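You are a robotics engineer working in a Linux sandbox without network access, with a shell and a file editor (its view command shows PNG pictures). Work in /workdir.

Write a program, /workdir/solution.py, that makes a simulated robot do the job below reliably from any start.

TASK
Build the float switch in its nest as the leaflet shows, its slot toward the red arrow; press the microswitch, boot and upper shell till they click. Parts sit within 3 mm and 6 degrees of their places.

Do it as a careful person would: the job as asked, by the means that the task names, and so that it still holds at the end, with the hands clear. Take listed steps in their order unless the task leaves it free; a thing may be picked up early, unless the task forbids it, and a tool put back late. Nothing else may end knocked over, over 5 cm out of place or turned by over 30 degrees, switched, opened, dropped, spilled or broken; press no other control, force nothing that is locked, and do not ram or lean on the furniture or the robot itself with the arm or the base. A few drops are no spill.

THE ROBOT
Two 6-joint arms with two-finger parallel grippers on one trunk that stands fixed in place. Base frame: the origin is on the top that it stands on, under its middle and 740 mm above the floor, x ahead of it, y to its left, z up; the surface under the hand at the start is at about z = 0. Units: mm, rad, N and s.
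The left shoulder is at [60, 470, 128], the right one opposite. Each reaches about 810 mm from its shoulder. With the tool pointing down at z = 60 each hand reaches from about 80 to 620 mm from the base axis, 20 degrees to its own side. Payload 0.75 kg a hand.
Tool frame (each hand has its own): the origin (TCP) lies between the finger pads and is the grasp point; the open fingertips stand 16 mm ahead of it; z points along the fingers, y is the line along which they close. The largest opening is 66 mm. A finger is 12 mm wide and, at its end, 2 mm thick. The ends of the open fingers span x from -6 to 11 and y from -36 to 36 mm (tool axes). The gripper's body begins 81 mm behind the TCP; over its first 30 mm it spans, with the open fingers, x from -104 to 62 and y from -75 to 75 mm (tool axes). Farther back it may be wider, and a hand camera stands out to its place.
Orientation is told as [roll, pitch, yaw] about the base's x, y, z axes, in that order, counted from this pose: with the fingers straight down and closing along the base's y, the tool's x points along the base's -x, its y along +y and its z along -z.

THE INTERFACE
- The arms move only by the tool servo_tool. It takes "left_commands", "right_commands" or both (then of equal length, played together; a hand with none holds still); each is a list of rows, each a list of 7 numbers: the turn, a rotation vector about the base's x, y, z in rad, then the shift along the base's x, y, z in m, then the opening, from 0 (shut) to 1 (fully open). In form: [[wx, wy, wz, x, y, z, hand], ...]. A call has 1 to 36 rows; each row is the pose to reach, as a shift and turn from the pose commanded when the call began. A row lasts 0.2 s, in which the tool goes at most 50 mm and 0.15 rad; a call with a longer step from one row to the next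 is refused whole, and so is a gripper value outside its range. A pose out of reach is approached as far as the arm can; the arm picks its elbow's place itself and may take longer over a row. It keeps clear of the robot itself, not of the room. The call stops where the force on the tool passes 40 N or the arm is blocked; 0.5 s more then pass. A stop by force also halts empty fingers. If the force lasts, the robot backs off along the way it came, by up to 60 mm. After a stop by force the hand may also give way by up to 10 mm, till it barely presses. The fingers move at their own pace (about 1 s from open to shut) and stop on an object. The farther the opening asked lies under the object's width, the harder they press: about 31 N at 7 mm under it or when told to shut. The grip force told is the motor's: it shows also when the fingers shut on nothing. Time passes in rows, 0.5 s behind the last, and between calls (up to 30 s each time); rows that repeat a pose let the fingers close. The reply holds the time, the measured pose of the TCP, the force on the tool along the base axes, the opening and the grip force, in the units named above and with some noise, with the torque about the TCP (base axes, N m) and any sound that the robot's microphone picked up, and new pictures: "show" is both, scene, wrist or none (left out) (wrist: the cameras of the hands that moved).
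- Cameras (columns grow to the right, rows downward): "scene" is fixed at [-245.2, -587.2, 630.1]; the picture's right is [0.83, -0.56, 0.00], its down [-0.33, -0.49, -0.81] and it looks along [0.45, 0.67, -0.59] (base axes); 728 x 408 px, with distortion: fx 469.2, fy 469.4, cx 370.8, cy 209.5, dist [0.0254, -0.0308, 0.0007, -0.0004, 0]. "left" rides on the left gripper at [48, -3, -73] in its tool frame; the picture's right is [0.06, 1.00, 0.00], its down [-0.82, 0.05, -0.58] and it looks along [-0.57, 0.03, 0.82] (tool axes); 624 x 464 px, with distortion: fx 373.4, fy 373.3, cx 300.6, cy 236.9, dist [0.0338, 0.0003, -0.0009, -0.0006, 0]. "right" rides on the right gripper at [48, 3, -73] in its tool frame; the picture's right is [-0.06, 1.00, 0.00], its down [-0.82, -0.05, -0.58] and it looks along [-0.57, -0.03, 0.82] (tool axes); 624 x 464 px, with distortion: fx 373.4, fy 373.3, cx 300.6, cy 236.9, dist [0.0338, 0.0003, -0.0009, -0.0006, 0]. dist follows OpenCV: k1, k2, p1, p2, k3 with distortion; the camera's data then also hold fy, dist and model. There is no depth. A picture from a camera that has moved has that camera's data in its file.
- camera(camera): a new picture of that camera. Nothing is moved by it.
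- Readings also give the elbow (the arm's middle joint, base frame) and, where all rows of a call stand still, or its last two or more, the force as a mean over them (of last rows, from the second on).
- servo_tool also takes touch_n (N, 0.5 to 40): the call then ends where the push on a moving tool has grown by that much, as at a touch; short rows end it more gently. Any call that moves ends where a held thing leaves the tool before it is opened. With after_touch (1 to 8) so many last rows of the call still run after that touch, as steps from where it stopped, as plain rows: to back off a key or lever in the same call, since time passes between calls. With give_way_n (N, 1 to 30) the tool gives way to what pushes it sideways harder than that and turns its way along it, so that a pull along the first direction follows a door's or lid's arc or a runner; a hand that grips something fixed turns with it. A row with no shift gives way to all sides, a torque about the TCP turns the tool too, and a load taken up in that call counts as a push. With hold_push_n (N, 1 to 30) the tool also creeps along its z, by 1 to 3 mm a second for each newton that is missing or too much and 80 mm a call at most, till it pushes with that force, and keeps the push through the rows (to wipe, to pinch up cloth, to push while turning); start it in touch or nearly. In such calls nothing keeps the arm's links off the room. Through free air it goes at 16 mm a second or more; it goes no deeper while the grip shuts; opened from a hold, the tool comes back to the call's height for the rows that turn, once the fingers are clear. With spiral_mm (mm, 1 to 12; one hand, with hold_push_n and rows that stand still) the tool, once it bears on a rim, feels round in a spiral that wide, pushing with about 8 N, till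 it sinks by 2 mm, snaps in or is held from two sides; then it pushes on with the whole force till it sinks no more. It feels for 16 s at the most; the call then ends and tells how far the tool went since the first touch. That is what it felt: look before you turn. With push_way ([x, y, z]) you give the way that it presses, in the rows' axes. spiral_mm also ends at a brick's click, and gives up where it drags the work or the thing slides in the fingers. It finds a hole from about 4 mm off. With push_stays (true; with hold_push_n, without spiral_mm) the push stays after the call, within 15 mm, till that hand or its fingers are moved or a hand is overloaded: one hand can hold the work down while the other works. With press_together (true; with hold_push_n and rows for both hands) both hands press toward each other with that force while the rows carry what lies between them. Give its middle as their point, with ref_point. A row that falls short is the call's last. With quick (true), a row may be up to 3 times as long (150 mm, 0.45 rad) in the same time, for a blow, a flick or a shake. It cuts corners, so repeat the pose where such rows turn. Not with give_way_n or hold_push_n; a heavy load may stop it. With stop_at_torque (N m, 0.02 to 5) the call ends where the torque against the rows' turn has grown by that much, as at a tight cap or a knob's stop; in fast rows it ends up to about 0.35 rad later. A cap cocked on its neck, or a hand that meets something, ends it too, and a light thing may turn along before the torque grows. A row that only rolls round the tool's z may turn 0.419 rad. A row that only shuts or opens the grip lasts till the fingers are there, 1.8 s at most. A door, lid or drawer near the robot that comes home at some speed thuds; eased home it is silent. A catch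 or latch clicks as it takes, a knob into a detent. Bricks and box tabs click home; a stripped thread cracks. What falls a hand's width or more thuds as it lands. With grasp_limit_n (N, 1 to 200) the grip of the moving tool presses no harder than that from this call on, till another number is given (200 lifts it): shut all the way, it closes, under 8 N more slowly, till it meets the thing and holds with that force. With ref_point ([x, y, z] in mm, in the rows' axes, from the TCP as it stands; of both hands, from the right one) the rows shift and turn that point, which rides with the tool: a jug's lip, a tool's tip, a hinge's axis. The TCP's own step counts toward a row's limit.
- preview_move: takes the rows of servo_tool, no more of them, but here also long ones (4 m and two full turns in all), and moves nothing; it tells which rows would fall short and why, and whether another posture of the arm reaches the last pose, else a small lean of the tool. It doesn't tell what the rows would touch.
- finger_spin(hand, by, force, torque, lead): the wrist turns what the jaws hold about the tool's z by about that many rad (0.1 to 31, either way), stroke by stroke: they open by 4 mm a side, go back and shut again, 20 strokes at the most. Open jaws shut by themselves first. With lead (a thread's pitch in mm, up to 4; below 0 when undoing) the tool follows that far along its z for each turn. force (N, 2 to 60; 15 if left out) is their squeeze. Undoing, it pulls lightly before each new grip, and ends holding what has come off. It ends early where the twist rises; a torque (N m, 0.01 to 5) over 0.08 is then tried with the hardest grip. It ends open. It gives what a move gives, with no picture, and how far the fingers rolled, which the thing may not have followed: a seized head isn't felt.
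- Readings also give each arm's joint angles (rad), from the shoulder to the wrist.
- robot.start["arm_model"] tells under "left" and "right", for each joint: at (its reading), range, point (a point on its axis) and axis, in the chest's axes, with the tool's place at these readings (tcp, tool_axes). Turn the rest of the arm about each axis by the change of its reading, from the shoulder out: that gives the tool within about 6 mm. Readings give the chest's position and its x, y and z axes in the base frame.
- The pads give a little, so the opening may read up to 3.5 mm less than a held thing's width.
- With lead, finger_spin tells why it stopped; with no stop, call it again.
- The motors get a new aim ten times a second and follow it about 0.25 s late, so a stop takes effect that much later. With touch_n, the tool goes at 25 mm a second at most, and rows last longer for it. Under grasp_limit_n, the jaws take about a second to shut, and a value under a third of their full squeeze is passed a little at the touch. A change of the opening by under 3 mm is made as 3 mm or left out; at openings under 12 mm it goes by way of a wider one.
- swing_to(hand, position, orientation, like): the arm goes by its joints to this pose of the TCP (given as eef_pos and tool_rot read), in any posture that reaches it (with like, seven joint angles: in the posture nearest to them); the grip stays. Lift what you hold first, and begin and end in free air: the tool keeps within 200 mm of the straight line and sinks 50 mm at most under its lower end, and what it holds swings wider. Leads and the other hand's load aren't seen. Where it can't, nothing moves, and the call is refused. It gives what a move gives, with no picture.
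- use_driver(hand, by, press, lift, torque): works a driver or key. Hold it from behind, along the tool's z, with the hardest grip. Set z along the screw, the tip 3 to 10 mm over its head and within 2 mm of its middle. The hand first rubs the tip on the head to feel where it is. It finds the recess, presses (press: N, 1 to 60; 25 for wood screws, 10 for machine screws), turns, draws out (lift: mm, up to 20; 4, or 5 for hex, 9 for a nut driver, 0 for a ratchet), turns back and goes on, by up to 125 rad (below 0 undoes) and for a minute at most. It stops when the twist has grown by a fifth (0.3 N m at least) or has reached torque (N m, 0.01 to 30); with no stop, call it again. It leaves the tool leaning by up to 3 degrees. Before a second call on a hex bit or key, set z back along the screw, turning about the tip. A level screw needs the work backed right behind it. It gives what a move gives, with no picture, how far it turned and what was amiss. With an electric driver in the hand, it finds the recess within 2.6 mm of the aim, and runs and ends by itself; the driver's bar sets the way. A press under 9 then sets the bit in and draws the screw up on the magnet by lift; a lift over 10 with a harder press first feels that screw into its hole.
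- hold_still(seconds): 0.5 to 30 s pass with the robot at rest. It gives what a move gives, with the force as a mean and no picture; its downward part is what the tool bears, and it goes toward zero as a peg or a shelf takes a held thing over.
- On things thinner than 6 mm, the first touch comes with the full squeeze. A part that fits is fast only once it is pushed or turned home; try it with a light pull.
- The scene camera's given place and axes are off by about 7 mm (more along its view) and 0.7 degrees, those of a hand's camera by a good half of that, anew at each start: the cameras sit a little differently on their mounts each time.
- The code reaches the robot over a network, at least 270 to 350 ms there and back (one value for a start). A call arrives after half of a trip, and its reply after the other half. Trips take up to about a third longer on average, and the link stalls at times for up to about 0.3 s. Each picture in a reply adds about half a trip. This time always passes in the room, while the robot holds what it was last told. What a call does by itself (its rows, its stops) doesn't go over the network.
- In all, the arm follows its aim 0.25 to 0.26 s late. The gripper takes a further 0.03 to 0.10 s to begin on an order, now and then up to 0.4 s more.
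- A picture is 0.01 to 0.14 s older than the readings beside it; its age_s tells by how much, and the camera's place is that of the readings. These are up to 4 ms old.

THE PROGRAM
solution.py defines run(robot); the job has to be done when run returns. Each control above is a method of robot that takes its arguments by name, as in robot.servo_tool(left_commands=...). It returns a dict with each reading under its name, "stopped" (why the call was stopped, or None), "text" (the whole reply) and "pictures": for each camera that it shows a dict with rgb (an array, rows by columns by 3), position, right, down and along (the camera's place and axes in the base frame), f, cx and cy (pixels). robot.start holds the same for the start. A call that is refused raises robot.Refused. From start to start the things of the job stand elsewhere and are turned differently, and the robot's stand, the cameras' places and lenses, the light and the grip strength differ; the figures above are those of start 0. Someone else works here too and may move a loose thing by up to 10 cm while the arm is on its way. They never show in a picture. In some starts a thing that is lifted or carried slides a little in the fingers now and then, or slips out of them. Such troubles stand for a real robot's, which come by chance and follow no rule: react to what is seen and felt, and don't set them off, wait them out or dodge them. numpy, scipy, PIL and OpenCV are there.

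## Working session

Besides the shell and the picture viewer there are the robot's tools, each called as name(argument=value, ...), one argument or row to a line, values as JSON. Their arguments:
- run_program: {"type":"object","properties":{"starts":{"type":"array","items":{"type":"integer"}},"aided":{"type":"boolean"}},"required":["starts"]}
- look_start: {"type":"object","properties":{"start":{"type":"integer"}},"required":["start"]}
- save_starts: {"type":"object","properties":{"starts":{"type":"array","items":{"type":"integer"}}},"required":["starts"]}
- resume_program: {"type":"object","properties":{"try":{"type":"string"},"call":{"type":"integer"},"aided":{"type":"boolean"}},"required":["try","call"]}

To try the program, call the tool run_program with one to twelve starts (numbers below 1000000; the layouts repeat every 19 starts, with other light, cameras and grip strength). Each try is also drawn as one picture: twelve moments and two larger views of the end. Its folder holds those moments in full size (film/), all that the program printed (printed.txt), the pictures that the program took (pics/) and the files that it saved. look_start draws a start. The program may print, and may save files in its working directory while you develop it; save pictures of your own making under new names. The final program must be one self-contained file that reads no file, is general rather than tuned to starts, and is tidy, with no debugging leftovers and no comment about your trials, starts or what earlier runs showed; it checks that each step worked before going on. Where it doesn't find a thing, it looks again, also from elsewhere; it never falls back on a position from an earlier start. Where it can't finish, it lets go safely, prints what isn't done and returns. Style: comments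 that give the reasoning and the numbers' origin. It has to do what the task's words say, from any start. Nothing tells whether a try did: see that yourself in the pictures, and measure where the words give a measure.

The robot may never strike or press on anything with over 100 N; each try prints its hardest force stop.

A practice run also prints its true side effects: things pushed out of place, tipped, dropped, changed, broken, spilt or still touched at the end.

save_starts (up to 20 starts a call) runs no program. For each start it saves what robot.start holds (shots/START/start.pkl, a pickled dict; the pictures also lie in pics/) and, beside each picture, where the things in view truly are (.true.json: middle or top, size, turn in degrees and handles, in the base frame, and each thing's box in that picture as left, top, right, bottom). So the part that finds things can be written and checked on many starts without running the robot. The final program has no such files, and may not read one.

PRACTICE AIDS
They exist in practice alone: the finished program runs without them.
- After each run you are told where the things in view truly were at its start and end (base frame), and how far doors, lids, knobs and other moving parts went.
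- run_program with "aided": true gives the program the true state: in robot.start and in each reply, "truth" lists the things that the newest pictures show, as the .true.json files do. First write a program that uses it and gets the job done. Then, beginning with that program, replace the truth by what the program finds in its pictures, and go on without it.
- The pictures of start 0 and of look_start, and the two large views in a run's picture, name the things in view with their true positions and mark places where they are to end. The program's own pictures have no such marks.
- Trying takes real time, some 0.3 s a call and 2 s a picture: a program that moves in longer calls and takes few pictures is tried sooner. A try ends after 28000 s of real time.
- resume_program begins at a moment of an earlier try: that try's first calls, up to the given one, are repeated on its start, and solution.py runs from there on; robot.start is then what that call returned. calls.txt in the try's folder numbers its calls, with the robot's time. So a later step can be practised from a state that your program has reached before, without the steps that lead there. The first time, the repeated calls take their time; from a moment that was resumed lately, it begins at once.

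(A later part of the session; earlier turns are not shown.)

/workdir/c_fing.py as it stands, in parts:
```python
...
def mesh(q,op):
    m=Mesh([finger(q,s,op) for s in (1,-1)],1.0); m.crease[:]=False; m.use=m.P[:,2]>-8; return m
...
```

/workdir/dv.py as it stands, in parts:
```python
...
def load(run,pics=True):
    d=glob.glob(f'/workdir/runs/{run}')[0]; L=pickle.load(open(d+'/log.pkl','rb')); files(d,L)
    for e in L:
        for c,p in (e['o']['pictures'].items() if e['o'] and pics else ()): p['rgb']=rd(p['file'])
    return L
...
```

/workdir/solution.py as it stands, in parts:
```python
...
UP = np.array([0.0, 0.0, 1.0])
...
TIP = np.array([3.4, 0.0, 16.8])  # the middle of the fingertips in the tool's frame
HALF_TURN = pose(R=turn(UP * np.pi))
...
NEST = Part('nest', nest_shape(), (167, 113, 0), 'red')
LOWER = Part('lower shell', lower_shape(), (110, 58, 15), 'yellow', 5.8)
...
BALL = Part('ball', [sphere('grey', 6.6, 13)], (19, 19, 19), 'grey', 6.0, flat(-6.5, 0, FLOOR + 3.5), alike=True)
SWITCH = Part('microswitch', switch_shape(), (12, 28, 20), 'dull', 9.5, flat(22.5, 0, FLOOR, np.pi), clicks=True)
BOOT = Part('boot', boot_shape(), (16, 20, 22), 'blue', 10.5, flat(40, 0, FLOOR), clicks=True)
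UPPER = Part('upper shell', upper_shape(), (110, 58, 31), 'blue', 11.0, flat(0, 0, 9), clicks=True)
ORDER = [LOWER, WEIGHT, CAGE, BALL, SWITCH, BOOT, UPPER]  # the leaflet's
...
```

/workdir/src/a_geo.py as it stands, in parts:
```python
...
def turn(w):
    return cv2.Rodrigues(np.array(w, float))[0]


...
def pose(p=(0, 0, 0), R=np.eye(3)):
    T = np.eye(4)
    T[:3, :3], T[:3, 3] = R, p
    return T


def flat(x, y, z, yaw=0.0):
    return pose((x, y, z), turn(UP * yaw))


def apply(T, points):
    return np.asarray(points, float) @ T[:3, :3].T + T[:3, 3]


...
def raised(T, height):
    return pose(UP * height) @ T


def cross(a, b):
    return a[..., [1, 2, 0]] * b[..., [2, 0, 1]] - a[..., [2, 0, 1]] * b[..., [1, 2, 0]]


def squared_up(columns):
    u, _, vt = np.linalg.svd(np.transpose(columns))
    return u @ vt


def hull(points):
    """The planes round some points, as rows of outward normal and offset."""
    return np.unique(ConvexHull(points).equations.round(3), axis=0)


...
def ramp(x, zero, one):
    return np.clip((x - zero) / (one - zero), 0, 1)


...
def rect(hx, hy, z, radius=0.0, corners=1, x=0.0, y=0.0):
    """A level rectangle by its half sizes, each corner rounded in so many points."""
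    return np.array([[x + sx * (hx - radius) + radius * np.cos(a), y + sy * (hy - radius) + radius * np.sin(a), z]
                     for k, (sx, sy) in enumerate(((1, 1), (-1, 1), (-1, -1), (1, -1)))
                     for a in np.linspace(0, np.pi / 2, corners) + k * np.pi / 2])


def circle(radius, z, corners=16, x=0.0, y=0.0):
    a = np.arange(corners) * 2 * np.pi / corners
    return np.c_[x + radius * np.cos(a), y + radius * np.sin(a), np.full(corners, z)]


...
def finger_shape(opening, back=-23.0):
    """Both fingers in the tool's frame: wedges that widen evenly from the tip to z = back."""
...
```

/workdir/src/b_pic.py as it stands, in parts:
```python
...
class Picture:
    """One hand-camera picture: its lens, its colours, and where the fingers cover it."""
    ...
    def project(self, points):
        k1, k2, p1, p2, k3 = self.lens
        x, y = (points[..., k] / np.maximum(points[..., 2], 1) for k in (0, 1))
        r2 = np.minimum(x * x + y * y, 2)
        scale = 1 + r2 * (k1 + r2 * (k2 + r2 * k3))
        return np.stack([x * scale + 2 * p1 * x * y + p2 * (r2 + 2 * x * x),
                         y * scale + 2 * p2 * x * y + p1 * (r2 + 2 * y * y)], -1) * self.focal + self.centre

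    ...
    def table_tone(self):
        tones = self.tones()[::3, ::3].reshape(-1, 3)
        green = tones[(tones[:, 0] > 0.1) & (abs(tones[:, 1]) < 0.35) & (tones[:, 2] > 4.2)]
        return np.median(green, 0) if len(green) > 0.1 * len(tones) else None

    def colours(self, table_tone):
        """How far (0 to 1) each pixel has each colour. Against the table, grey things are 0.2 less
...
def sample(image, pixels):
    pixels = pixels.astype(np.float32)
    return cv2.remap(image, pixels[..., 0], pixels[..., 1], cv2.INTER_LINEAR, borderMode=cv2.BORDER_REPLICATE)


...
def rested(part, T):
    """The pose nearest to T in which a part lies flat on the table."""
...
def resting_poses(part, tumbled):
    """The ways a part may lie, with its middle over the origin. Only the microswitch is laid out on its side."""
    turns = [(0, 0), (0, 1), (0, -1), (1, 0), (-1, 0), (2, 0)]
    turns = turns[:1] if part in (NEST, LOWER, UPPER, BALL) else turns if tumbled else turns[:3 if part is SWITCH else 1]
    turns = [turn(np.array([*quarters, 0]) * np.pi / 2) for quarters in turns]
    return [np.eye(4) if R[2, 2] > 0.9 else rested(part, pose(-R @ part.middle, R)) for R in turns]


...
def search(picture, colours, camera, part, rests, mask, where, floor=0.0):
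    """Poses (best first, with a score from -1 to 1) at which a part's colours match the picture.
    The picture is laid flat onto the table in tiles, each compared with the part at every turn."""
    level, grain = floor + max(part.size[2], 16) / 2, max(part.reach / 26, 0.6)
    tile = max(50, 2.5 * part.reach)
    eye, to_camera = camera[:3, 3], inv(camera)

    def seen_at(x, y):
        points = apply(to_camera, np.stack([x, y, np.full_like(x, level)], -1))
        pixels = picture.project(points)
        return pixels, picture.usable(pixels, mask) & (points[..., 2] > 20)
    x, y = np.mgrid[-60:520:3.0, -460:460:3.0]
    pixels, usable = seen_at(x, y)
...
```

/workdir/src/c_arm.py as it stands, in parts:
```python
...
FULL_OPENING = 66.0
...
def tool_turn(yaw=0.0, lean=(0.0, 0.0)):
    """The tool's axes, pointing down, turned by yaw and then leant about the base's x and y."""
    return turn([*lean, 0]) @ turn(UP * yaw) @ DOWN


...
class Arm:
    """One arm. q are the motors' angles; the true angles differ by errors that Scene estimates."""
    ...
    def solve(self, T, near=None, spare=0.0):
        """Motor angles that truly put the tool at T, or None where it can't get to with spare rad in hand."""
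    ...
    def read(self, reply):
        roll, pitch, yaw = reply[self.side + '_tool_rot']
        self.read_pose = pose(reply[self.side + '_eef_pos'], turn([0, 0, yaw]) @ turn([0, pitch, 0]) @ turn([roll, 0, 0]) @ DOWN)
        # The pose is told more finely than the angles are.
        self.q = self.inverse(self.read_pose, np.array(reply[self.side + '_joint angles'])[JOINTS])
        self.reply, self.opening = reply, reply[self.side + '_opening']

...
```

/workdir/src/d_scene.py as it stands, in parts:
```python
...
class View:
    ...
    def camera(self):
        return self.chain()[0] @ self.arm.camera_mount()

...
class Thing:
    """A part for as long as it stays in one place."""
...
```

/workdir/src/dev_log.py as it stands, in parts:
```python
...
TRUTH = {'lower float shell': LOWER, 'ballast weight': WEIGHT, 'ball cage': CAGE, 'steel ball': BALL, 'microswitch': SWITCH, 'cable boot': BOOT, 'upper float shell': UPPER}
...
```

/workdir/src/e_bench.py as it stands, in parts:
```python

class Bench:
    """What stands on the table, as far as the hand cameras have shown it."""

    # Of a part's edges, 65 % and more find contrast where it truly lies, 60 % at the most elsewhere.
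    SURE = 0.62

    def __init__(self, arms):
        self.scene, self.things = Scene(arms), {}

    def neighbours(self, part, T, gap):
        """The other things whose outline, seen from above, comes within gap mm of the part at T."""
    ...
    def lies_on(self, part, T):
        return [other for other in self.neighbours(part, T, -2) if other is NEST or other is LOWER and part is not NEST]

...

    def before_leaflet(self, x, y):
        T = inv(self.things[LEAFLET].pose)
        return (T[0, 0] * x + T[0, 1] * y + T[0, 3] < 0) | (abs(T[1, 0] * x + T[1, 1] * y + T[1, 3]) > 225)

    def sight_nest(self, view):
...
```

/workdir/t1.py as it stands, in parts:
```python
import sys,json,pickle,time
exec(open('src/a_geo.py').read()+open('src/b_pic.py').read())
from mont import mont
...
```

```bash
cd /workdir && python3 - <<'E'
p='src/b_pic.py'; s=open(p).read()
s=s.replace("turns[:3 if part is SWITCH else 1]","turns[1:2] if part is SWITCH else turns[:1]")
s=s.replace("max(part.reach / 26, 0.6)\n","max(part.reach / 26, camera[2, 3] / 350, 0.6)\n")
open(p,'w').write(s)
p='src/e_bench.py'; s=open(p).read()
s=s.replace('''    def before_leaflet(self, x, y):
        T = inv(self.things[LEAFLET].pose)
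        return (T[0, 0] * x + T[0, 1] * y + T[0, 3] < 0) | (abs(T[1, 0] * x + T[1, 1] * y + T[1, 3]) > 225)
''','''    def on_table(self, x, y):
        """Whether places are on the free top: before or beside the leaflet, and off the robot's feet."""
        T = inv(self.things[LEAFLET].pose)
        free = (T[0, 0] * x + T[0, 1] * y + T[0, 3] < 0) | (abs(T[1, 0] * x + T[1, 1] * y + T[1, 3]) > 225)
        return free & np.all([np.hypot(x - at_x, y - at_y) > radius for at_x, at_y, radius in FEET], axis=0)
''').replace("before_leaflet","on_table")
s=s.replace('''

class Bench:''','''

FEET = [(0, 0, 50), (60, 470, 105), (60, -470, 105)]  # x, y and radius of the trunk's and the arms' feet


class Bench:''',1)
open(p,'w').write(s)
E
cat > src/f_plan.py <<'E'


# ---------------------------------------------------------------- where a hand can go

# The gripper's body as the robot's description gives it, taken to go on like that up to the
# wrist, and a 42 mm camera round the camera's place.
BODY = [np.vstack([rect(83, 75, z, x=-21) for z in (-200, -81)]), np.vstack([rect(19, 24, z, x=47) for z in (-100, -61)])]
FINGER = finger_shape(0, -81)[0][1]
BODY_HULLS, FINGER_HULL = [hull(corners) for corners in BODY], hull(FINGER)
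POSTS = np.vstack([circle(radius * (1 if z < 30 or radius < 60 else 0.7), z, 40, x, y)
                   for x, y, radius in FEET for z in range(10, 200, 15)])


def room(points, T, opening, load=None):
    """The least gaps (mm) that the fingers, the gripper's body and the load of a tool at T leave to some points and to the table."""
    def gap(planes, others, corners):
        least = (others @ planes[:, :3].T + planes[:, 3]).max(1).min(initial=99)
        return min(least, apply(T, corners)[:, 2].min())
    points = apply(inv(T), points)
    points = points[(abs(points + [0, 0, 60]) < [130, 100, 150]).all(1)]
    folded = np.c_[points[:, 0], abs(points[:, 1]) - opening / 2, points[:, 2]]
    gaps = [gap(FINGER_HULL, folded, FINGER), min(gap(planes, points, corners) for planes, corners in zip(BODY_HULLS, BODY)), 99]
    if load:
        near = apply(inv(load.pose), points)
        gaps[2] = gap(load.part.hull, near[norm(near, axis=1) < load.part.reach + 45], apply(load.pose, load.part.mesh.corners))
    return gaps


class Move:
    """One pick and place: the tool's pose in the part's frame, the opening to come with, and where the part goes."""

    def __init__(self, arm, grip, width, opening, cost):
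        self.arm, self.grip, self.width, self.opening, self.cost = arm, grip, width, opening, cost
        self.goal, self.into_nest = None, False


class Planner:
    """Chooses the next move for a part. A part is set in only from straight above with the jaws closing
    across the shell. Where no hand can take it like that, it is first put down elsewhere, or stood up."""

    BACK = 50.0  # mm from which a hand comes in along its fingers: the part is then in full view

    def __init__(self, bench, arms, builders, part):
        self.bench, self.arms, self.builders, self.part = bench, arms, builders, part
        others = {other: apply(thing.pose, other.skin) for other, thing in bench.things.items() if other is not part}
        self.points, self.leaflet = np.vstack([POSTS, *others.values()]), others[LEAFLET]

    def strain(self, arm, T, back, spare):
        """How awkward (from 0 up) it is for an arm to get to T from the pose back; None if it can't with spare rad in hand."""
        q = arm.solve(T, spare=spare)
        if q is None or arm.solve(back, q + arm.errors[:6], 0.3 * spare) is None:
            return None
        margins = np.minimum(q - arm.limits[:, 0], arm.limits[:, 1] - q)
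        return ramp(margins, np.array([0.08, 0.3, 0.4, 0.4, 0.2, 0.5]), 0).sum() * 3

    def picks(self, T, axes, tilts):
        """The ways to take the part at T with the jaws closing along one of its own axes, best first."""
        part, moves = self.part, []
        up = np.round(T[2, :3] / abs(T[2, :3]).max() * 0.51)
        upright, long = up[2] > 0, part.size[0] > 100
        for axis, sign, tilt, along in product(axes, (1, -1), np.radians(tilts), (0, 20, -20) if long else (0,)):
            if abs(axis @ up) > 0.1:
                continue
            R = turn(axis * sign * tilt) @ np.transpose([cross(axis * sign, -up), axis * sign, -up])
            # The lower corner of a leaning fingertip stays 3 mm over the table.
            tip = np.array([along, 0, max(part.grip, 3 + 5 * abs(np.sin(tilt)))]) if upright else part.middle
            grip, width = pose(tip - R @ TIP, R), part.size[np.argmax(abs(axis))]
            for arm in self.arms:
                strain = self.strain(arm, T @ grip, T @ grip @ pose(-UP * self.BACK), 0.012)
                if strain is None:
                    continue
                for play in (14, 10, 7, 5):
                    opening = min(width + play, FULL_OPENING)
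                    fingers, body, _ = room(self.points, T @ grip, opening)
                    if fingers > min(2.4, (play - 3) / 4):
                        cost = strain + 6 * abs(tilt) + abs(along) / 10 + ramp(play, 14, 5) * 3 + ramp(body, 20, 6) * 3
                        moves += [Move(arm, grip, width, opening, cost)] * bool(body > 6)
                        break
        return sorted(moves, key=lambda move: move.cost)

    def closing_axes(self, final):
        if self.part is BALL:
            return [turn(UP * yaw)[1] for yaw in np.arange(6) * np.pi / 6]
        x, y, z = np.eye(3)
        return [y] if final or self.part in (LOWER, UPPER) else [y, z] if self.part is BOOT else [y, x, z]

    def direct(self, T):
        """The best move from T straight into the nest, or None."""
        part, best = self.part, None
        place = self.bench.things[NEST].pose @ part.place
        for move in self.picks(T, self.closing_axes(True), [0]) if T[2, 2] > 0.9 else ():
            # The ball goes in with whichever of its axes the jaws close along across the shell.
            squared = flat(0, 0, 0, np.arctan2(move.grip[0, 1], move.grip[1, 1]) if part is BALL else 0)
            for spin in (squared, squared @ HALF_TURN)[:1 + part.alike]:
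                tool = place @ spin @ move.grip
                strain = self.strain(move.arm, tool, raised(tool, 45), 0.012) if move.arm in self.builders else None
                if strain is not None and room(self.leaflet, tool, 0)[1] > 5 and (not best or move.cost + strain < best[0]):
                    best = move.cost + strain, move, part.place @ spin
        if best:
            move = best[1]
            move.cost, move.goal, move.into_nest = best[0], best[2], True
            return move
        return None

    def spots(self, T):
        """Free places on the table, those first that are little out of the way from T to the nest."""
        places = np.mgrid[150:430:25.0, -350:351:25.0].reshape(2, -1).T
        low = self.points[self.points[:, 2] < 60][::3, :2]
        gaps = np.array([norm(low - place, axis=1).min() for place in places]) - self.part.reach
        way = norm(places - T[:2, 3], axis=1) + norm(places - self.bench.things[NEST].pose[:2, 3], axis=1)
        order = np.argsort(way + 4 * np.maximum(45 - gaps, 0) + 0.3 * abs(places[:, 0] - 300))
        return [places[k] for k in order if gaps[k] > 14 and self.bench.on_table(*places[k])]

    def relay(self, T, rest, then, tries=40):
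        """A move from T to a free place, ending in the resting pose rest, from which then(pose) is content."""
        turned = rest[2, :3] @ T[2, :3] < 0.5
        axes = [axis for axis in self.closing_axes(False) if abs(rest[2, :3] @ axis) < 0.5]
        tilts = [sign * tilt for tilt in ((40, 43, 47, 50) if turned else (0, 12, 22, 30, 37, 44)) for sign in (1, -1)]
        moves = [move for move in self.picks(T, axes, sorted(set(tilts))) if (rest @ move.grip)[2, 2] < -0.63]
        spots = self.spots(T) if moves else []
        for move, spot in product(moves[:6], spots[:tries]):
            options = []
            for yaw in np.arange(12) * np.pi / 6:
                goal = flat(*spot, 0, yaw) @ rest
                tool = goal @ move.grip
                strain = self.strain(move.arm, tool, raised(tool, 40), 0.04)
                if strain is not None:
                    fingers, body, _ = room(self.points, tool, move.width + 10)
                    options += [(strain + ramp(body, 20, 8) * 3, goal)] * bool(fingers > 2.4 and body > 8 and strain < 2.5)
            for _, goal in sorted(options, key=lambda option: option[0])[:6]:
                if then(goal):
                    move.goal = goal
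                    return move
        return None

    def next_rest(self, T):
        """The resting pose one quarter turn nearer to upright."""
        upright, on_end, _, _, _, _ = resting_poses(self.part, True)
        return on_end if T[2, 2] < -0.5 or self.part is BOOT and abs(T[2, 1]) > 0.5 else upright

    def plan(self, clear_away=False):
        T = self.bench.things[self.part].pose
        same = rested(self.part, pose(-T[:3, :3] @ self.part.middle, T[:3, :3]))

        def easy(goal):
            move = self.direct(goal)
            return move and move.cost < 3

        def stand_up(start, tries):
            rest = self.next_rest(start)
            return self.relay(start, rest, easy if rest[2, 2] > 0.5 else lambda goal: True, tries)
        if T[2, 2] > 0.7:
            return not clear_away and self.direct(T) or self.relay(T, same, easy) or self.relay(T, same, self.direct, 150)
        return stand_up(T, 40) or self.relay(T, same, lambda goal: stand_up(goal, 3)) or self.relay(T, same, lambda goal: stand_up(goal, 30), 150)
E
cat > t7.py <<'E'
# planner on all true layouts; nest pose from tmp/nests.pkl
from dv import *
import json
nests=pickle.load(open('tmp/nests.pkl','rb'))
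def true_pose(p,t):
    if p is SWITCH: return flat(*t['centre'][:2],0,np.radians(t['yaw']))@resting_poses(p,False)[0]
    if p is BALL: return flat(*t['centre'][:2],{10:0,18:8,14:4.1,22:12.5}[int(t['centre'][2])])
    T=flat(*t['centre'][:2],0,np.radians(t['yaw']))
    return T@pose((-10,0,0)) if p is BOOT else T
def layout(k):
    st=pickle.load(open(f'shots/{k}/start.pkl','rb')); R=type('R',(),dict(start=st)); arms=[Arm(R,s) for s in ('left','right')]; B=Bench(arms); d={}
    for f in glob.glob(f'shots/{k}/pics/*.true.json'):
        for t in json.load(open(f))['things']: d[t['name']]=t
    for n,p in TRUTH.items(): B.things[p]=Thing(p,true_pose(p,d[n]))
    t=d['float switch leaflet']; B.things[LEAFLET]=Thing(LEAFLET,flat(*t['centre'][:2],0,np.radians(t['yaw']+90))@pose((-96.5,0,0)))
    B.things[NEST]=Thing(NEST,nests[k]); return arms,B
if __name__=='__main__':
  for k in map(int,sys.argv[1:] or range(19)):
    arms,B=layout(k); N=B.things[NEST].pose
    el=[(lambda q:0 if q is None else q[2])(a.solve(pose(N[:3,3]+[0,0,45],tool_turn(1.57)))) for a in arms]; builders=[a for a,e in zip(arms,el) if e>=min(.85,max(el))]
    out=[]; t0=time.time()
    for p in [BALL]*bool(B.lies_on(BALL,B.things[BALL].pose))+ORDER:
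        away=not out and p is BALL; s=p.name[:4]+':'
        for n in range(4):
            T=B.things[p].pose; m=Planner(B,arms,builders,p).plan(away)
            if not m: s+=' NONE'; break
            tilt=lambda X:np.degrees(np.arccos(min(1,-X[2,2])))
            s+=' %s%d/%d/%.1f'%(m.arm.side[0],tilt(T@m.grip),m.opening-m.width,m.cost)
            B.things[p]=Thing(p,N@m.goal if m.into_nest else m.goal)
            if m.into_nest or away: break
            s+='>(%d,%d|%d)'%(*m.goal[:2,3],tilt(m.goal@m.grip))
        out.append(s)
    print(k,N[:2,3].round(),[a.side[0] for a in builders],'%ds'%(time.time()-t0),' | '.join(out),flush=True)
E
cat > t8.py <<'E'
# rough nest poses from the scene camera
from dv import *
nests={}
for k in range(19):
    st=pickle.load(open(f'shots/{k}/start.pkl','rb')); best=None
    import json
    tr={t['name']:t for f in glob.glob(f'shots/{k}/pics/*.true.json') for t in json.load(open(f))['things']}
    d=st['pictures']['scene']; pic=Picture(d); cam=pose(d['position'],squared_up([d['right'],d['down'],d['along']]))
    # correct the camera's turn by the true boxes
    T=json.load(open(f'shots/{k}/pics/000_scene.true.json'))['things']; off=np.median([(np.array(t['box'][:2])+t['box'][2:])/2+.0-pic.project(apply(inv(cam),t['centre'])) for t in T if 'leaf' not in t['name']],0); pic.centre=pic.centre+off
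    col=pic.colours(pic.table_tone()); X,Y=np.mgrid[200:340:2.,-230:190:2.]; best=[]
    g=np.array([(x,y,8.) for x in np.linspace(-80,80,17) for y in np.linspace(-53,53,11)]); ring=np.array([(x*89,y*62,0.) for x in np.linspace(-1,1,11) for y in np.linspace(-1,1,9) if max(abs(x),abs(y))==1])
    R=turn(UP*-np.pi/2); P=np.c_[X.ravel(),Y.ravel(),0*X.ravel()]
    f=lambda pts:sample(col['table'],pic.project(apply(inv(cam),P[:,None]+pts@R.T))).mean(1)
    s=f(ring)-1.5*f(g); i=s.argmax(); nests[k]=flat(*P[i,:2],8,-np.pi/2); print(k,P[i,:2],round(s[i],2))
pickle.dump(nests,open('tmp/nests.pkl','wb'))
E
python3 t8.py && time python3 t7.py
```

```text
0 [244.  30.] 0.8
1 [208. -92.] 0.26
2 [292.  12.] 0.74
3 [296.  78.] 0.83
4 [244.  80.] 0.71
5 [290. -18.] 0.78
6 [246.  66.] 0.84
7 [298. -84.] 0.75
8 [200. -30.] 0.73
9 [292.  20.] 0.96
10 [292.  20.] 0.95
11 [ 242. -126.] 0.92
12 [292.  74.] 0.91
13 [300. -84.] 0.88
14 [294. -86.] 0.87
15 [298.  26.] 0.74
16 [294.  26.] 0.63
17 [246.  28.] 0.74Traceback (most recent call last):
  File "/workdir/t8.py", line 10, in <module>
    T=json.load(open(f'shots/{k}/pics/000_scene.true.json'))['things']; off=np.median([(np.array(t['box'][:2])+t['box'][2:])/2+.0-pic.project(apply(inv(cam),t['centre'])) for t in T if 'leaf' not in t['name']],0); pic.centre=pic.centre+off
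                                                                                                 ~^^^^^^^
KeyError: 'box'
```

```bash
cd /workdir && sed -i "s/for t in T if 'leaf' not in t\['name'\]\]/for t in T if 'leaf' not in t['name'] and 'box' in t]/" t8.py && sed -i "s/^pickle.dump/nests[1]=flat(292,74,8,-np.pi\/2); nests[8]=flat(242,-84,8,-np.pi\/2)\npickle.dump/" t8.py && python3 t8.py | tail -1 && time python3 t7.py
```

```text
< truncated: earlier output is in /tmp/bash_jobs.1000/4adfc5ae4889/stdout >
/2.2 | weig: r0/14/0.0>(275,-50|0) l0/14/1.1 | cage: r0/14/0.0>(275,-50|0) l0/14/1.1 | ball: l0/14/0.0 | micr: r0/14/0.0>(268,-42|0) r47/10/7.7>(250,-50|43) l0/14/0.1 | boot: r12/14/1.3>(400,0|12) l0/14/2.9 | uppe: r0/8/0.0>(200,-100|0) l0/8/6.1
2 [292.  12.] ['l', 'r'] 2s lowe: l0/8/1.5 | weig: l0/14/0.0 | cage: r0/14/1.2 | ball: l0/14/0.0 | micr: r40/14/5.9>(225,-150|50) r0/14/0.0 | boot: r0/14/1.2 | uppe: r21/8/2.3>(150,-125|21) r0/8/2.3
3 [296.  78.] ['l'] 21s lowe: l0/8/0.0 | weig: l0/14/0.0 | cage: r0/14/0.0>(250,-75|0) l0/14/2.3 | ball: l0/14/0.0 | micr: r40/14/5.9>(250,-75|50) l0/14/2.8 | boot: l0/14/1.3 | uppe: r11/8/1.7>(200,-100|11) l0/8/5.9
4 [244.  80.] ['l'] 22s lowe: l0/8/1.8 | weig: l11/14/1.3>(225,225|11) l0/14/0.0 | cage: r29/14/4.8>(225,-75|29) l0/14/2.2 | ball: l21/14/2.3>(150,125|21) l0/14/2.3 | micr: l0/14/0.0>(309,222|0) l40/14/8.3>(300,250|50) l0/14/0.0 | boot: r0/14/0.0>(250,-75|0) l0/14/2.7 | uppe: r12/8/2.0>(200,-100|12) l0/8/6.9
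5 [290. -18.] ['l', 'r'] 1s lowe: l0/8/0.0 | weig: l0/14/1.4 | cage: l0/14/0.0 | ball: l0/14/0.8 | micr: r0/14/0.0>(334,-154|0) r40/14/6.6>(300,-175|50) r0/14/0.0 | boot: r0/14/2.4 | uppe: r0/8/0.0
6 [246.  66.] ['l'] 26s lowe: l0/8/0.0 | weig: l0/14/0.0 | cage: l0/14/0.0 | ball: l29/14/3.7>(150,125|29) l0/14/2.3 | micr: r21/14/3.6>(223,-90|21) r40/14/8.4>(225,-75|50) l0/14/2.6 | boot: r0/14/0.0>(375,0|0) l0/14/2.6 | uppe: r0/8/0.0>(250,-100|0) l0/8/8.8
7 [298. -84.] ['r'] 22s lowe: l0/8/0.0>(250,100|0) r0/8/7.9 | weig: l21/14/2.3>(225,75|21) r0/14/2.5 | cage: r0/14/0.0>(400,-125|0) r0/14/1.5 | ball: l11/14/1.3>(175,-25|11) r0/14/2.4 | micr: r0/14/0.0>(334,-229|0) r40/14/6.9>(300,-225|50) r0/14/0.0 | boot: r0/14/0.0 | uppe: r21/8/2.4>(150,-150|21) r0/8/2.3
8 [242. -84.] ['r'] 43s lowe: NONE | weig: l0/14/0.3>(250,50|0) r0/14/0.1 | cage: l0/14/0.0>(225,75|0) r0/14/2.7 | ball: l37/14/4.7>(200,50|37) r0/14/2.1 | micr: l0/14/0.0>(193,42|0) l40/14/6.2>(200,50|50) r0/14/2.5 | boot: r0/14/0.0 | uppe: r0/8/4.6
9 [292.  20.] ['l', 'r'] 2s lowe: l21/8/2.3>(150,125|21) l0/8/3.0 | weig: l0/14/0.0 | cage: l0/14/0.0 | ball: l0/14/0.0 | micr: l40/14/5.9>(325,175|50) l0/14/0.0 | boot: NONE | uppe: r0/8/0.0
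10 [292.  20.] ['l', 'r'] 19s lowe: l0/8/0.0 | weig: l0/14/0.0 | cage: l0/14/0.0 | ball: l0/14/0.2 | micr: r0/14/0.0>(303,-209|0) r47/10/8.4>(300,-200|43) r0/14/0.0 | boot: r0/14/0.0 | uppe: r0/8/0.0
11 [ 242. -126.] ['r'] 5s ball: r0/14/0.0 | lowe: r0/8/0.6 | weig: r0/14/1.6 | cage: l0/14/0.0>(275,50|0) r0/14/0.5 | ball: r0/14/0.0 | micr: r11/14/1.3>(195,-241|11) r40/14/5.9>(200,-250|50) r0/14/0.0 | boot: r0/14/0.0 | uppe: NONE
12 [292.  74.] ['l'] 23s lowe: l0/8/0.0 | weig: l0/14/0.0 | cage: r0/14/0.1>(300,-50|0) l0/14/2.5 | ball: l0/14/0.0 | micr: l0/14/0.0>(197,65|0) l40/14/7.3>(175,100|50) l0/14/0.7 | boot: l0/14/2.9 | uppe: r0/8/0.0>(200,-100|0) l0/8/6.0
13 [300. -84.] ['r'] 4s ball: l0/14/0.0 | lowe: r0/8/3.5 | weig: l0/14/0.6>(250,75|0) r0/14/2.4 | cage: l37/14/3.9>(200,50|37) r0/14/2.3 | ball: r0/14/0.0 | micr: r0/14/0.0>(197,-190|0) r40/14/7.6>(200,-200|50) r0/14/0.0 | boot: r0/14/0.4 | uppe: r21/8/2.6>(150,-125|21) r0/8/2.8
14 [294. -86.] ['r'] 21s lowe: l0/8/0.0>(250,100|0) r0/8/8.0 | weig: r0/14/2.2 | cage: r0/14/2.8 | ball: r0/14/0.0 | micr: r40/14/5.9>(275,-250|50) r0/14/0.0 | boot: r0/14/2.0 | uppe: r29/8/3.1>(150,-125|29) r0/8/3.0
15 [298.  26.] ['l', 'r'] 5s ball: l0/14/0.0 | lowe: l0/8/1.1 | weig: l0/14/0.0 | cage: l0/14/1.7 | ball: l0/14/0.5 | micr: l0/14/0.3>(409,146|0) l40/14/10.6>(375,175|50) l0/14/0.0 | boot: r0/14/0.0 | uppe: r0/8/0.0
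16 [294.  26.] ['l', 'r'] 2s ball: l0/14/0.0 | lowe: l0/8/0.0 | weig: l0/14/0.0 | cage: l0/14/1.3 | ball: l0/14/2.4 | micr: r40/14/6.8>(325,-125|50) r0/14/1.3 | boot: r0/14/0.0 | uppe: r0/8/0.0
17 [246.  28.] ['l', 'r'] 2s lowe: l0/8/0.0 | weig: l29/14/4.1>(175,175|29) l0/14/0.0 | cage: r0/14/0.0 | ball: l21/14/2.4>(150,150|21) l0/14/1.6 | micr: l0/14/0.0>(374,65|0) l40/14/5.9>(375,50|50) l0/14/0.2 | boot: r0/14/0.2 | uppe: r0/8/4.2
Still running in the background as job /tmp/bash_jobs.1000/4adfc5ae4889 (pid 2879).
```

```bash
cd /workdir && sleep 30; head -4 /tmp/bash_jobs.1000/4adfc5ae4889/stdout; tail -5 /tmp/bash_jobs.1000/4adfc5ae4889/stdout | cut -c1-300; cat > t9.py <<'E'
from t7 import *
for k,p in ((9,BOOT),(8,LOWER)):
    arms,B=layout(k); P=Planner(B,arms,arms,p); T=B.things[p].pose; print(k,T[:3,3])
    for sign,tilt in product((1,-1),np.radians([22,30,37,44,-22,-30,-37,-44])):
        axis=np.array([0,1.,0]); R=turn(axis*sign*tilt)@np.transpose([cross(axis*sign,-UP),axis*sign,-UP]); G=T@pose(np.array([0,0,p.grip])-R@TIP,R)
        for a in arms:
            lim=a.limits.copy(); a.limits=lim+[-3,3]; q=a.solve(G); a.limits=lim
            if q is not None: print(sign,round(np.degrees(tilt)),a.side,np.round(q*100),np.array(room(P.points,G,p.size[1]+8)),P.strain(a,G,G@pose(-UP*50),.012))
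E
python3 t9.py
```

```text
18 [294. -36.] 0.76
0 [244.  30.] ['l', 'r'] 4s lowe: l0/8/1.7 | weig: l11/14/1.7>(200,175|11) l0/14/0.0 | cage: l0/14/0.0 | ball: l0/14/0.0 | micr: r22/14/2.9>(240,-127|22) r40/14/6.2>(250,-125|50) r0/14/0.0 | boot: r29/14/3.1>(225,-125|29) r0/14/0.0 | uppe: r0/8/0.5
1 [292.  74.] ['l'] 51s lowe: l0/8/2.2 | weig: r0/14/0.0>(275,-50|0) l0/14/1.1 | cage: r0/14/0.0>(275,-50|0) l0/14/1.1 | ball: l0/14/0.0 | micr: r0/14/0.0>(268,-42|0) r47/10/7.7>(250,-50|43) l0/14/0.1 | boot: r12/14/1.3>(400,0|12) l0/14/2.9 | uppe: r0/8/0.0>(200,-100|0) l0/8/6.1
2 [292.  12.] ['l', 'r'] 2s lowe: l0/8/1.5 | weig: l0/14/0.0 | cage: r0/14/1.2 | ball: l0/14/0.0 | micr: r40/14/5.9>(225,-150|50) r0/14/0.0 | boot: r0/14/1.2 | uppe: r21/8/2.3>(150,-125|21) r0/8/2.3
13 [300. -84.] ['r'] 4s ball: l0/14/0.0 | lowe: r0/8/3.5 | weig: l0/14/0.6>(250,75|0) r0/14/2.4 | cage: l37/14/3.9>(200,50|37) r0/14/2.3 | ball: r0/14/0.0 | micr: r0/14/0.0>(197,-190|0) r40/14/7.6>(200,-200|50) r0/14/0.0 | boot: r0/14/0.4 | uppe: r21/8/2.6>(150,-125|21) r0/8/2.8
14 [294. -86.] ['r'] 21s lowe: l0/8/0.0>(250,100|0) r0/8/8.0 | weig: r0/14/2.2 | cage: r0/14/2.8 | ball: r0/14/0.0 | micr: r40/14/5.9>(275,-250|50) r0/14/0.0 | boot: r0/14/2.0 | uppe: r29/8/3.1>(150,-125|29) r0/8/3.0
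15 [298.  26.] ['l', 'r'] 5s ball: l0/14/0.0 | lowe: l0/8/1.1 | weig: l0/14/0.0 | cage: l0/14/1.7 | ball: l0/14/0.5 | micr: l0/14/0.3>(409,146|0) l40/14/10.6>(375,175|50) l0/14/0.0 | boot: r0/14/0.0 | uppe: r0/8/0.0
16 [294.  26.] ['l', 'r'] 2s ball: l0/14/0.0 | lowe: l0/8/0.0 | weig: l0/14/0.0 | cage: l0/14/1.3 | ball: l0/14/2.4 | micr: r40/14/6.8>(325,-125|50) r0/14/1.3 | boot: r0/14/0.0 | uppe: r0/8/0.0
17 [246.  28.] ['l', 'r'] 2s lowe: l0/8/0.0 | weig: l29/14/4.1>(175,175|29) l0/14/0.0 | cage: r0/14/0.0 | ball: l21/14/2.4>(150,150|21) l0/14/1.6 | micr: l0/14/0.0>(374,65|0) l40/14/5.9>(375,50|50) l0/14/0.2 | boot: r0/14/0.2 | uppe: r0/8/4.2
9 [ 91.6 -74.7   0. ]
1 22 left [138.  63. 137.  40.  97. 191.] [ 8.6 -6.7 99. ] None
1 22 right [136.  52. 157.  23. 137.  55.] [ 8.6 -6.7 99. ] None
1 30 left [133.  61. 146.  60.  90. 173.] [ 8.  -1.5 99. ] None
1 30 right [133.  61. 146.  29. 152.  52.] [ 8.  -1.5 99. ] None
1 37 left [129.  61. 152.  79.  87. 154.] [ 7.5  2.9 99. ] 1.7465726452008448
1 37 right [131.  69. 137.  33. 164.  50.] [ 7.5  2.9 99. ] 2.331739590800483
1 44 left [125.  62. 158.  99.  87. 135.] [ 7.  -5.6 99. ] 0.3110927763167905
1 44 right [129.  77. 128.  38. 177.  50.] [ 7.  -5.6 99. ] 1.5527737984333436
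-1 -22 left [ 139.   64.  135.   39.   98. -121.] [ 6.4 -8.2 99. ] None
-1 -22 right [ 137.   50.  159.   23.  137. -259.] [ 6.4 -8.2 99. ] None
-1 -30 left [ 134.   61.  144.   59.   91. -139.] [ 8.  -8.2 99. ] None
-1 -30 right [ 134.   59.  149.   29.  151. -262.] [ 8.  -8.2 99. ] None
-1 -37 left [ 130.   61.  151.   78.   87. -158.] [ 7.5 -7.1 99. ] 2.144919667752715
-1 -37 right [ 131.   67.  140.   34.  164. -264.] [ 7.5 -7.1 99. ] None
-1 -44 left [ 126.   61.  156.   97.   87. -177.] [ 7.  -3.4 99. ] 0.683206299206743
-1 -44 right [ 129.   75.  130.   38.  176. -264.] [ 7.  -3.4 99. ] 2.8815239934537735
8 [ 42. 141.   0.]
1 22 left [137.  18. 216.  49.  91. 113.] [ 3.9 15.8 99. ] None
1 30 left [129.  22. 215.  63.  98.  96.] [ 3.3 14.5 99. ] 1.6119191026100628
1 37 left [122.  27. 214.  73. 105.  83.] [ 2.8  2.  99. ] 0.0
1 44 left [117.  33. 213.  82. 113.  72.] [  2.3 -10.5  99. ] 0.0
-1 -22 left [ 139.   17.  216.   49.   91. -199.] [ 3.9 11.9 99. ] None
-1 -30 left [ 131.   21.  215.   63.   98. -216.] [ 3.3 12.  99. ] 2.2888953574820543
-1 -37 left [ 124.   26.  215.   74.  105. -229.] [ 2.8 13.3 99. ] 0.0
-1 -44 left [ 118.   32.  213.   82.  114. -240.] [ 2.3 15.7 99. ] 0.0
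```

```bash
cd /workdir && ls -la . src && wc -l src/*.py
```

```text
.:
total 248
drwxr-xr-x  8 agent agent  4096 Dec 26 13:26 .
drwxr-xr-x 22 root  root   4096 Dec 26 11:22 ..
-rw-r--r--  1 agent agent  1455 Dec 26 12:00 an1.py
-rw-r--r--  1 agent agent  1771 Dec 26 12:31 an10.py
-rw-r--r--  1 agent agent   443 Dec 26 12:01 an2.py
-rw-r--r--  1 agent agent   858 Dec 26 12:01 an3.py
-rw-r--r--  1 agent agent  1626 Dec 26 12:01 an4.py
-rw-r--r--  1 agent agent   734 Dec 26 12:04 an5.py
-rw-r--r--  1 agent agent  1665 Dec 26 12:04 an6.py
-rw-r--r--  1 agent agent  1430 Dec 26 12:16 an7.py
-rw-r--r--  1 agent agent   620 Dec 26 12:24 an8.py
-rw-r--r--  1 agent agent   910 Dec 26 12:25 an9.py
-rw-r--r--  1 agent agent  2058 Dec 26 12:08 c_fing.py
-rw-r--r--  1 agent agent  1782 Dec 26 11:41 c_lower.py
-rw-r--r--  1 agent agent  1129 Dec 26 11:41 c_lower2.py
-rw-r--r--  1 agent agent  1811 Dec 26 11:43 c_nest.py
-rw-r--r--  1 agent agent  3022 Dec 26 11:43 c_small.py
-rw-r--r--  1 agent agent  3203 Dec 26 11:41 calib.py
-rw-r--r--  1 agent agent  2087 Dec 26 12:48 dv.py
-rw-r--r--  1 agent agent  6949 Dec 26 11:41 geo.py
-rw-r--r--  1 agent agent  1324 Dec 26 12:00 kin.py
-rw-r--r--  1 agent agent  1694 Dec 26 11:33 lib0.py
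-rw-r--r--  1 agent agent 10347 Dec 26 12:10 lib1.py
-rw-r--r--  1 agent agent   926 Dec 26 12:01 models.py
-rw-r--r--  1 agent agent  1589 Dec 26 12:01 mont.py
-rw-r--r--  1 agent agent  1082 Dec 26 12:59 off.py
drwxr-xr-x  2 agent agent  4096 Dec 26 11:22 pics
drwxr-xr-x 13 agent agent  4096 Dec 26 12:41 runs
drwxr-xr-x 21 agent agent  4096 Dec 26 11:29 shots
-rw-r--r--  1 agent agent 43320 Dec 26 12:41 solution.py
drwxr-xr-x  2 agent agent  4096 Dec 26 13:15 src
drwxr-xr-x  3 agent agent  4096 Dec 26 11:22 start0
-rw-r--r--  1 agent agent  2910 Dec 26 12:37 t1.py
-rw-r--r--  1 agent agent  1475 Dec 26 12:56 t2.py
-rw-r--r--  1 agent agent   927 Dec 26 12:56 t2b.py
-rw-r--r--  1 agent agent  1042 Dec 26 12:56 t2c.py
-rw-r--r--  1 agent agent   749 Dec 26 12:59 t3.py
-rw-r--r--  1 agent agent   661 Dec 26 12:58 t4.py
-rw-r--r--  1 agent agent   410 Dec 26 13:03 t5.py
-rw-r--r--  1 agent agent   460 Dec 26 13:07 t6.py
-rw-r--r--  1 agent agent  2020 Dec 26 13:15 t7.py
-rw-r--r--  1 agent agent  1370 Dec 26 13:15 t8.py
-rw-r--r--  1 agent agent   630 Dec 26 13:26 t9.py
drwxr-xr-x  2 agent agent  4096 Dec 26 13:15 tmp
-rw-r--r--  1 agent agent   855 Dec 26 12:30 v1.py
-rw-r--r--  1 agent agent   409 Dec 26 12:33 v2.py
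-rw-r--r--  1 agent agent  1405 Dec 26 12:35 v3.py
-rw-r--r--  1 agent agent   411 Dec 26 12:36 v4.py

src:
total 96
drwxr-xr-x 2 agent agent  4096 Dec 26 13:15 .
drwxr-xr-x 8 agent agent  4096 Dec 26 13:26 ..
-rw-r--r-- 1 agent agent 13451 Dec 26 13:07 a_geo.py
-rw-r--r-- 1 agent agent 12958 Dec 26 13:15 b_pic.py
-rw-r--r-- 1 agent agent 10781 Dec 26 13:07 c_arm.py
-rw-r--r-- 1 agent agent  5778 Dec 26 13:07 d_scene.py
-rw-r--r-- 1 agent agent  1765 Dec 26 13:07 dev_log.py
-rw-r--r-- 1 agent agent 13473 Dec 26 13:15 e_bench.py
-rw-r--r-- 1 agent agent  8897 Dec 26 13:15 f_plan.py
-rw-r--r-- 1 agent agent  3482 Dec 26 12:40 x_data.py
  285 src/a_geo.py
  216 src/b_pic.py
  195 src/c_arm.py
  111 src/d_scene.py
   34 src/dev_log.py
  216 src/e_bench.py
  154 src/f_plan.py
   59 src/x_data.py
 1270 total
```

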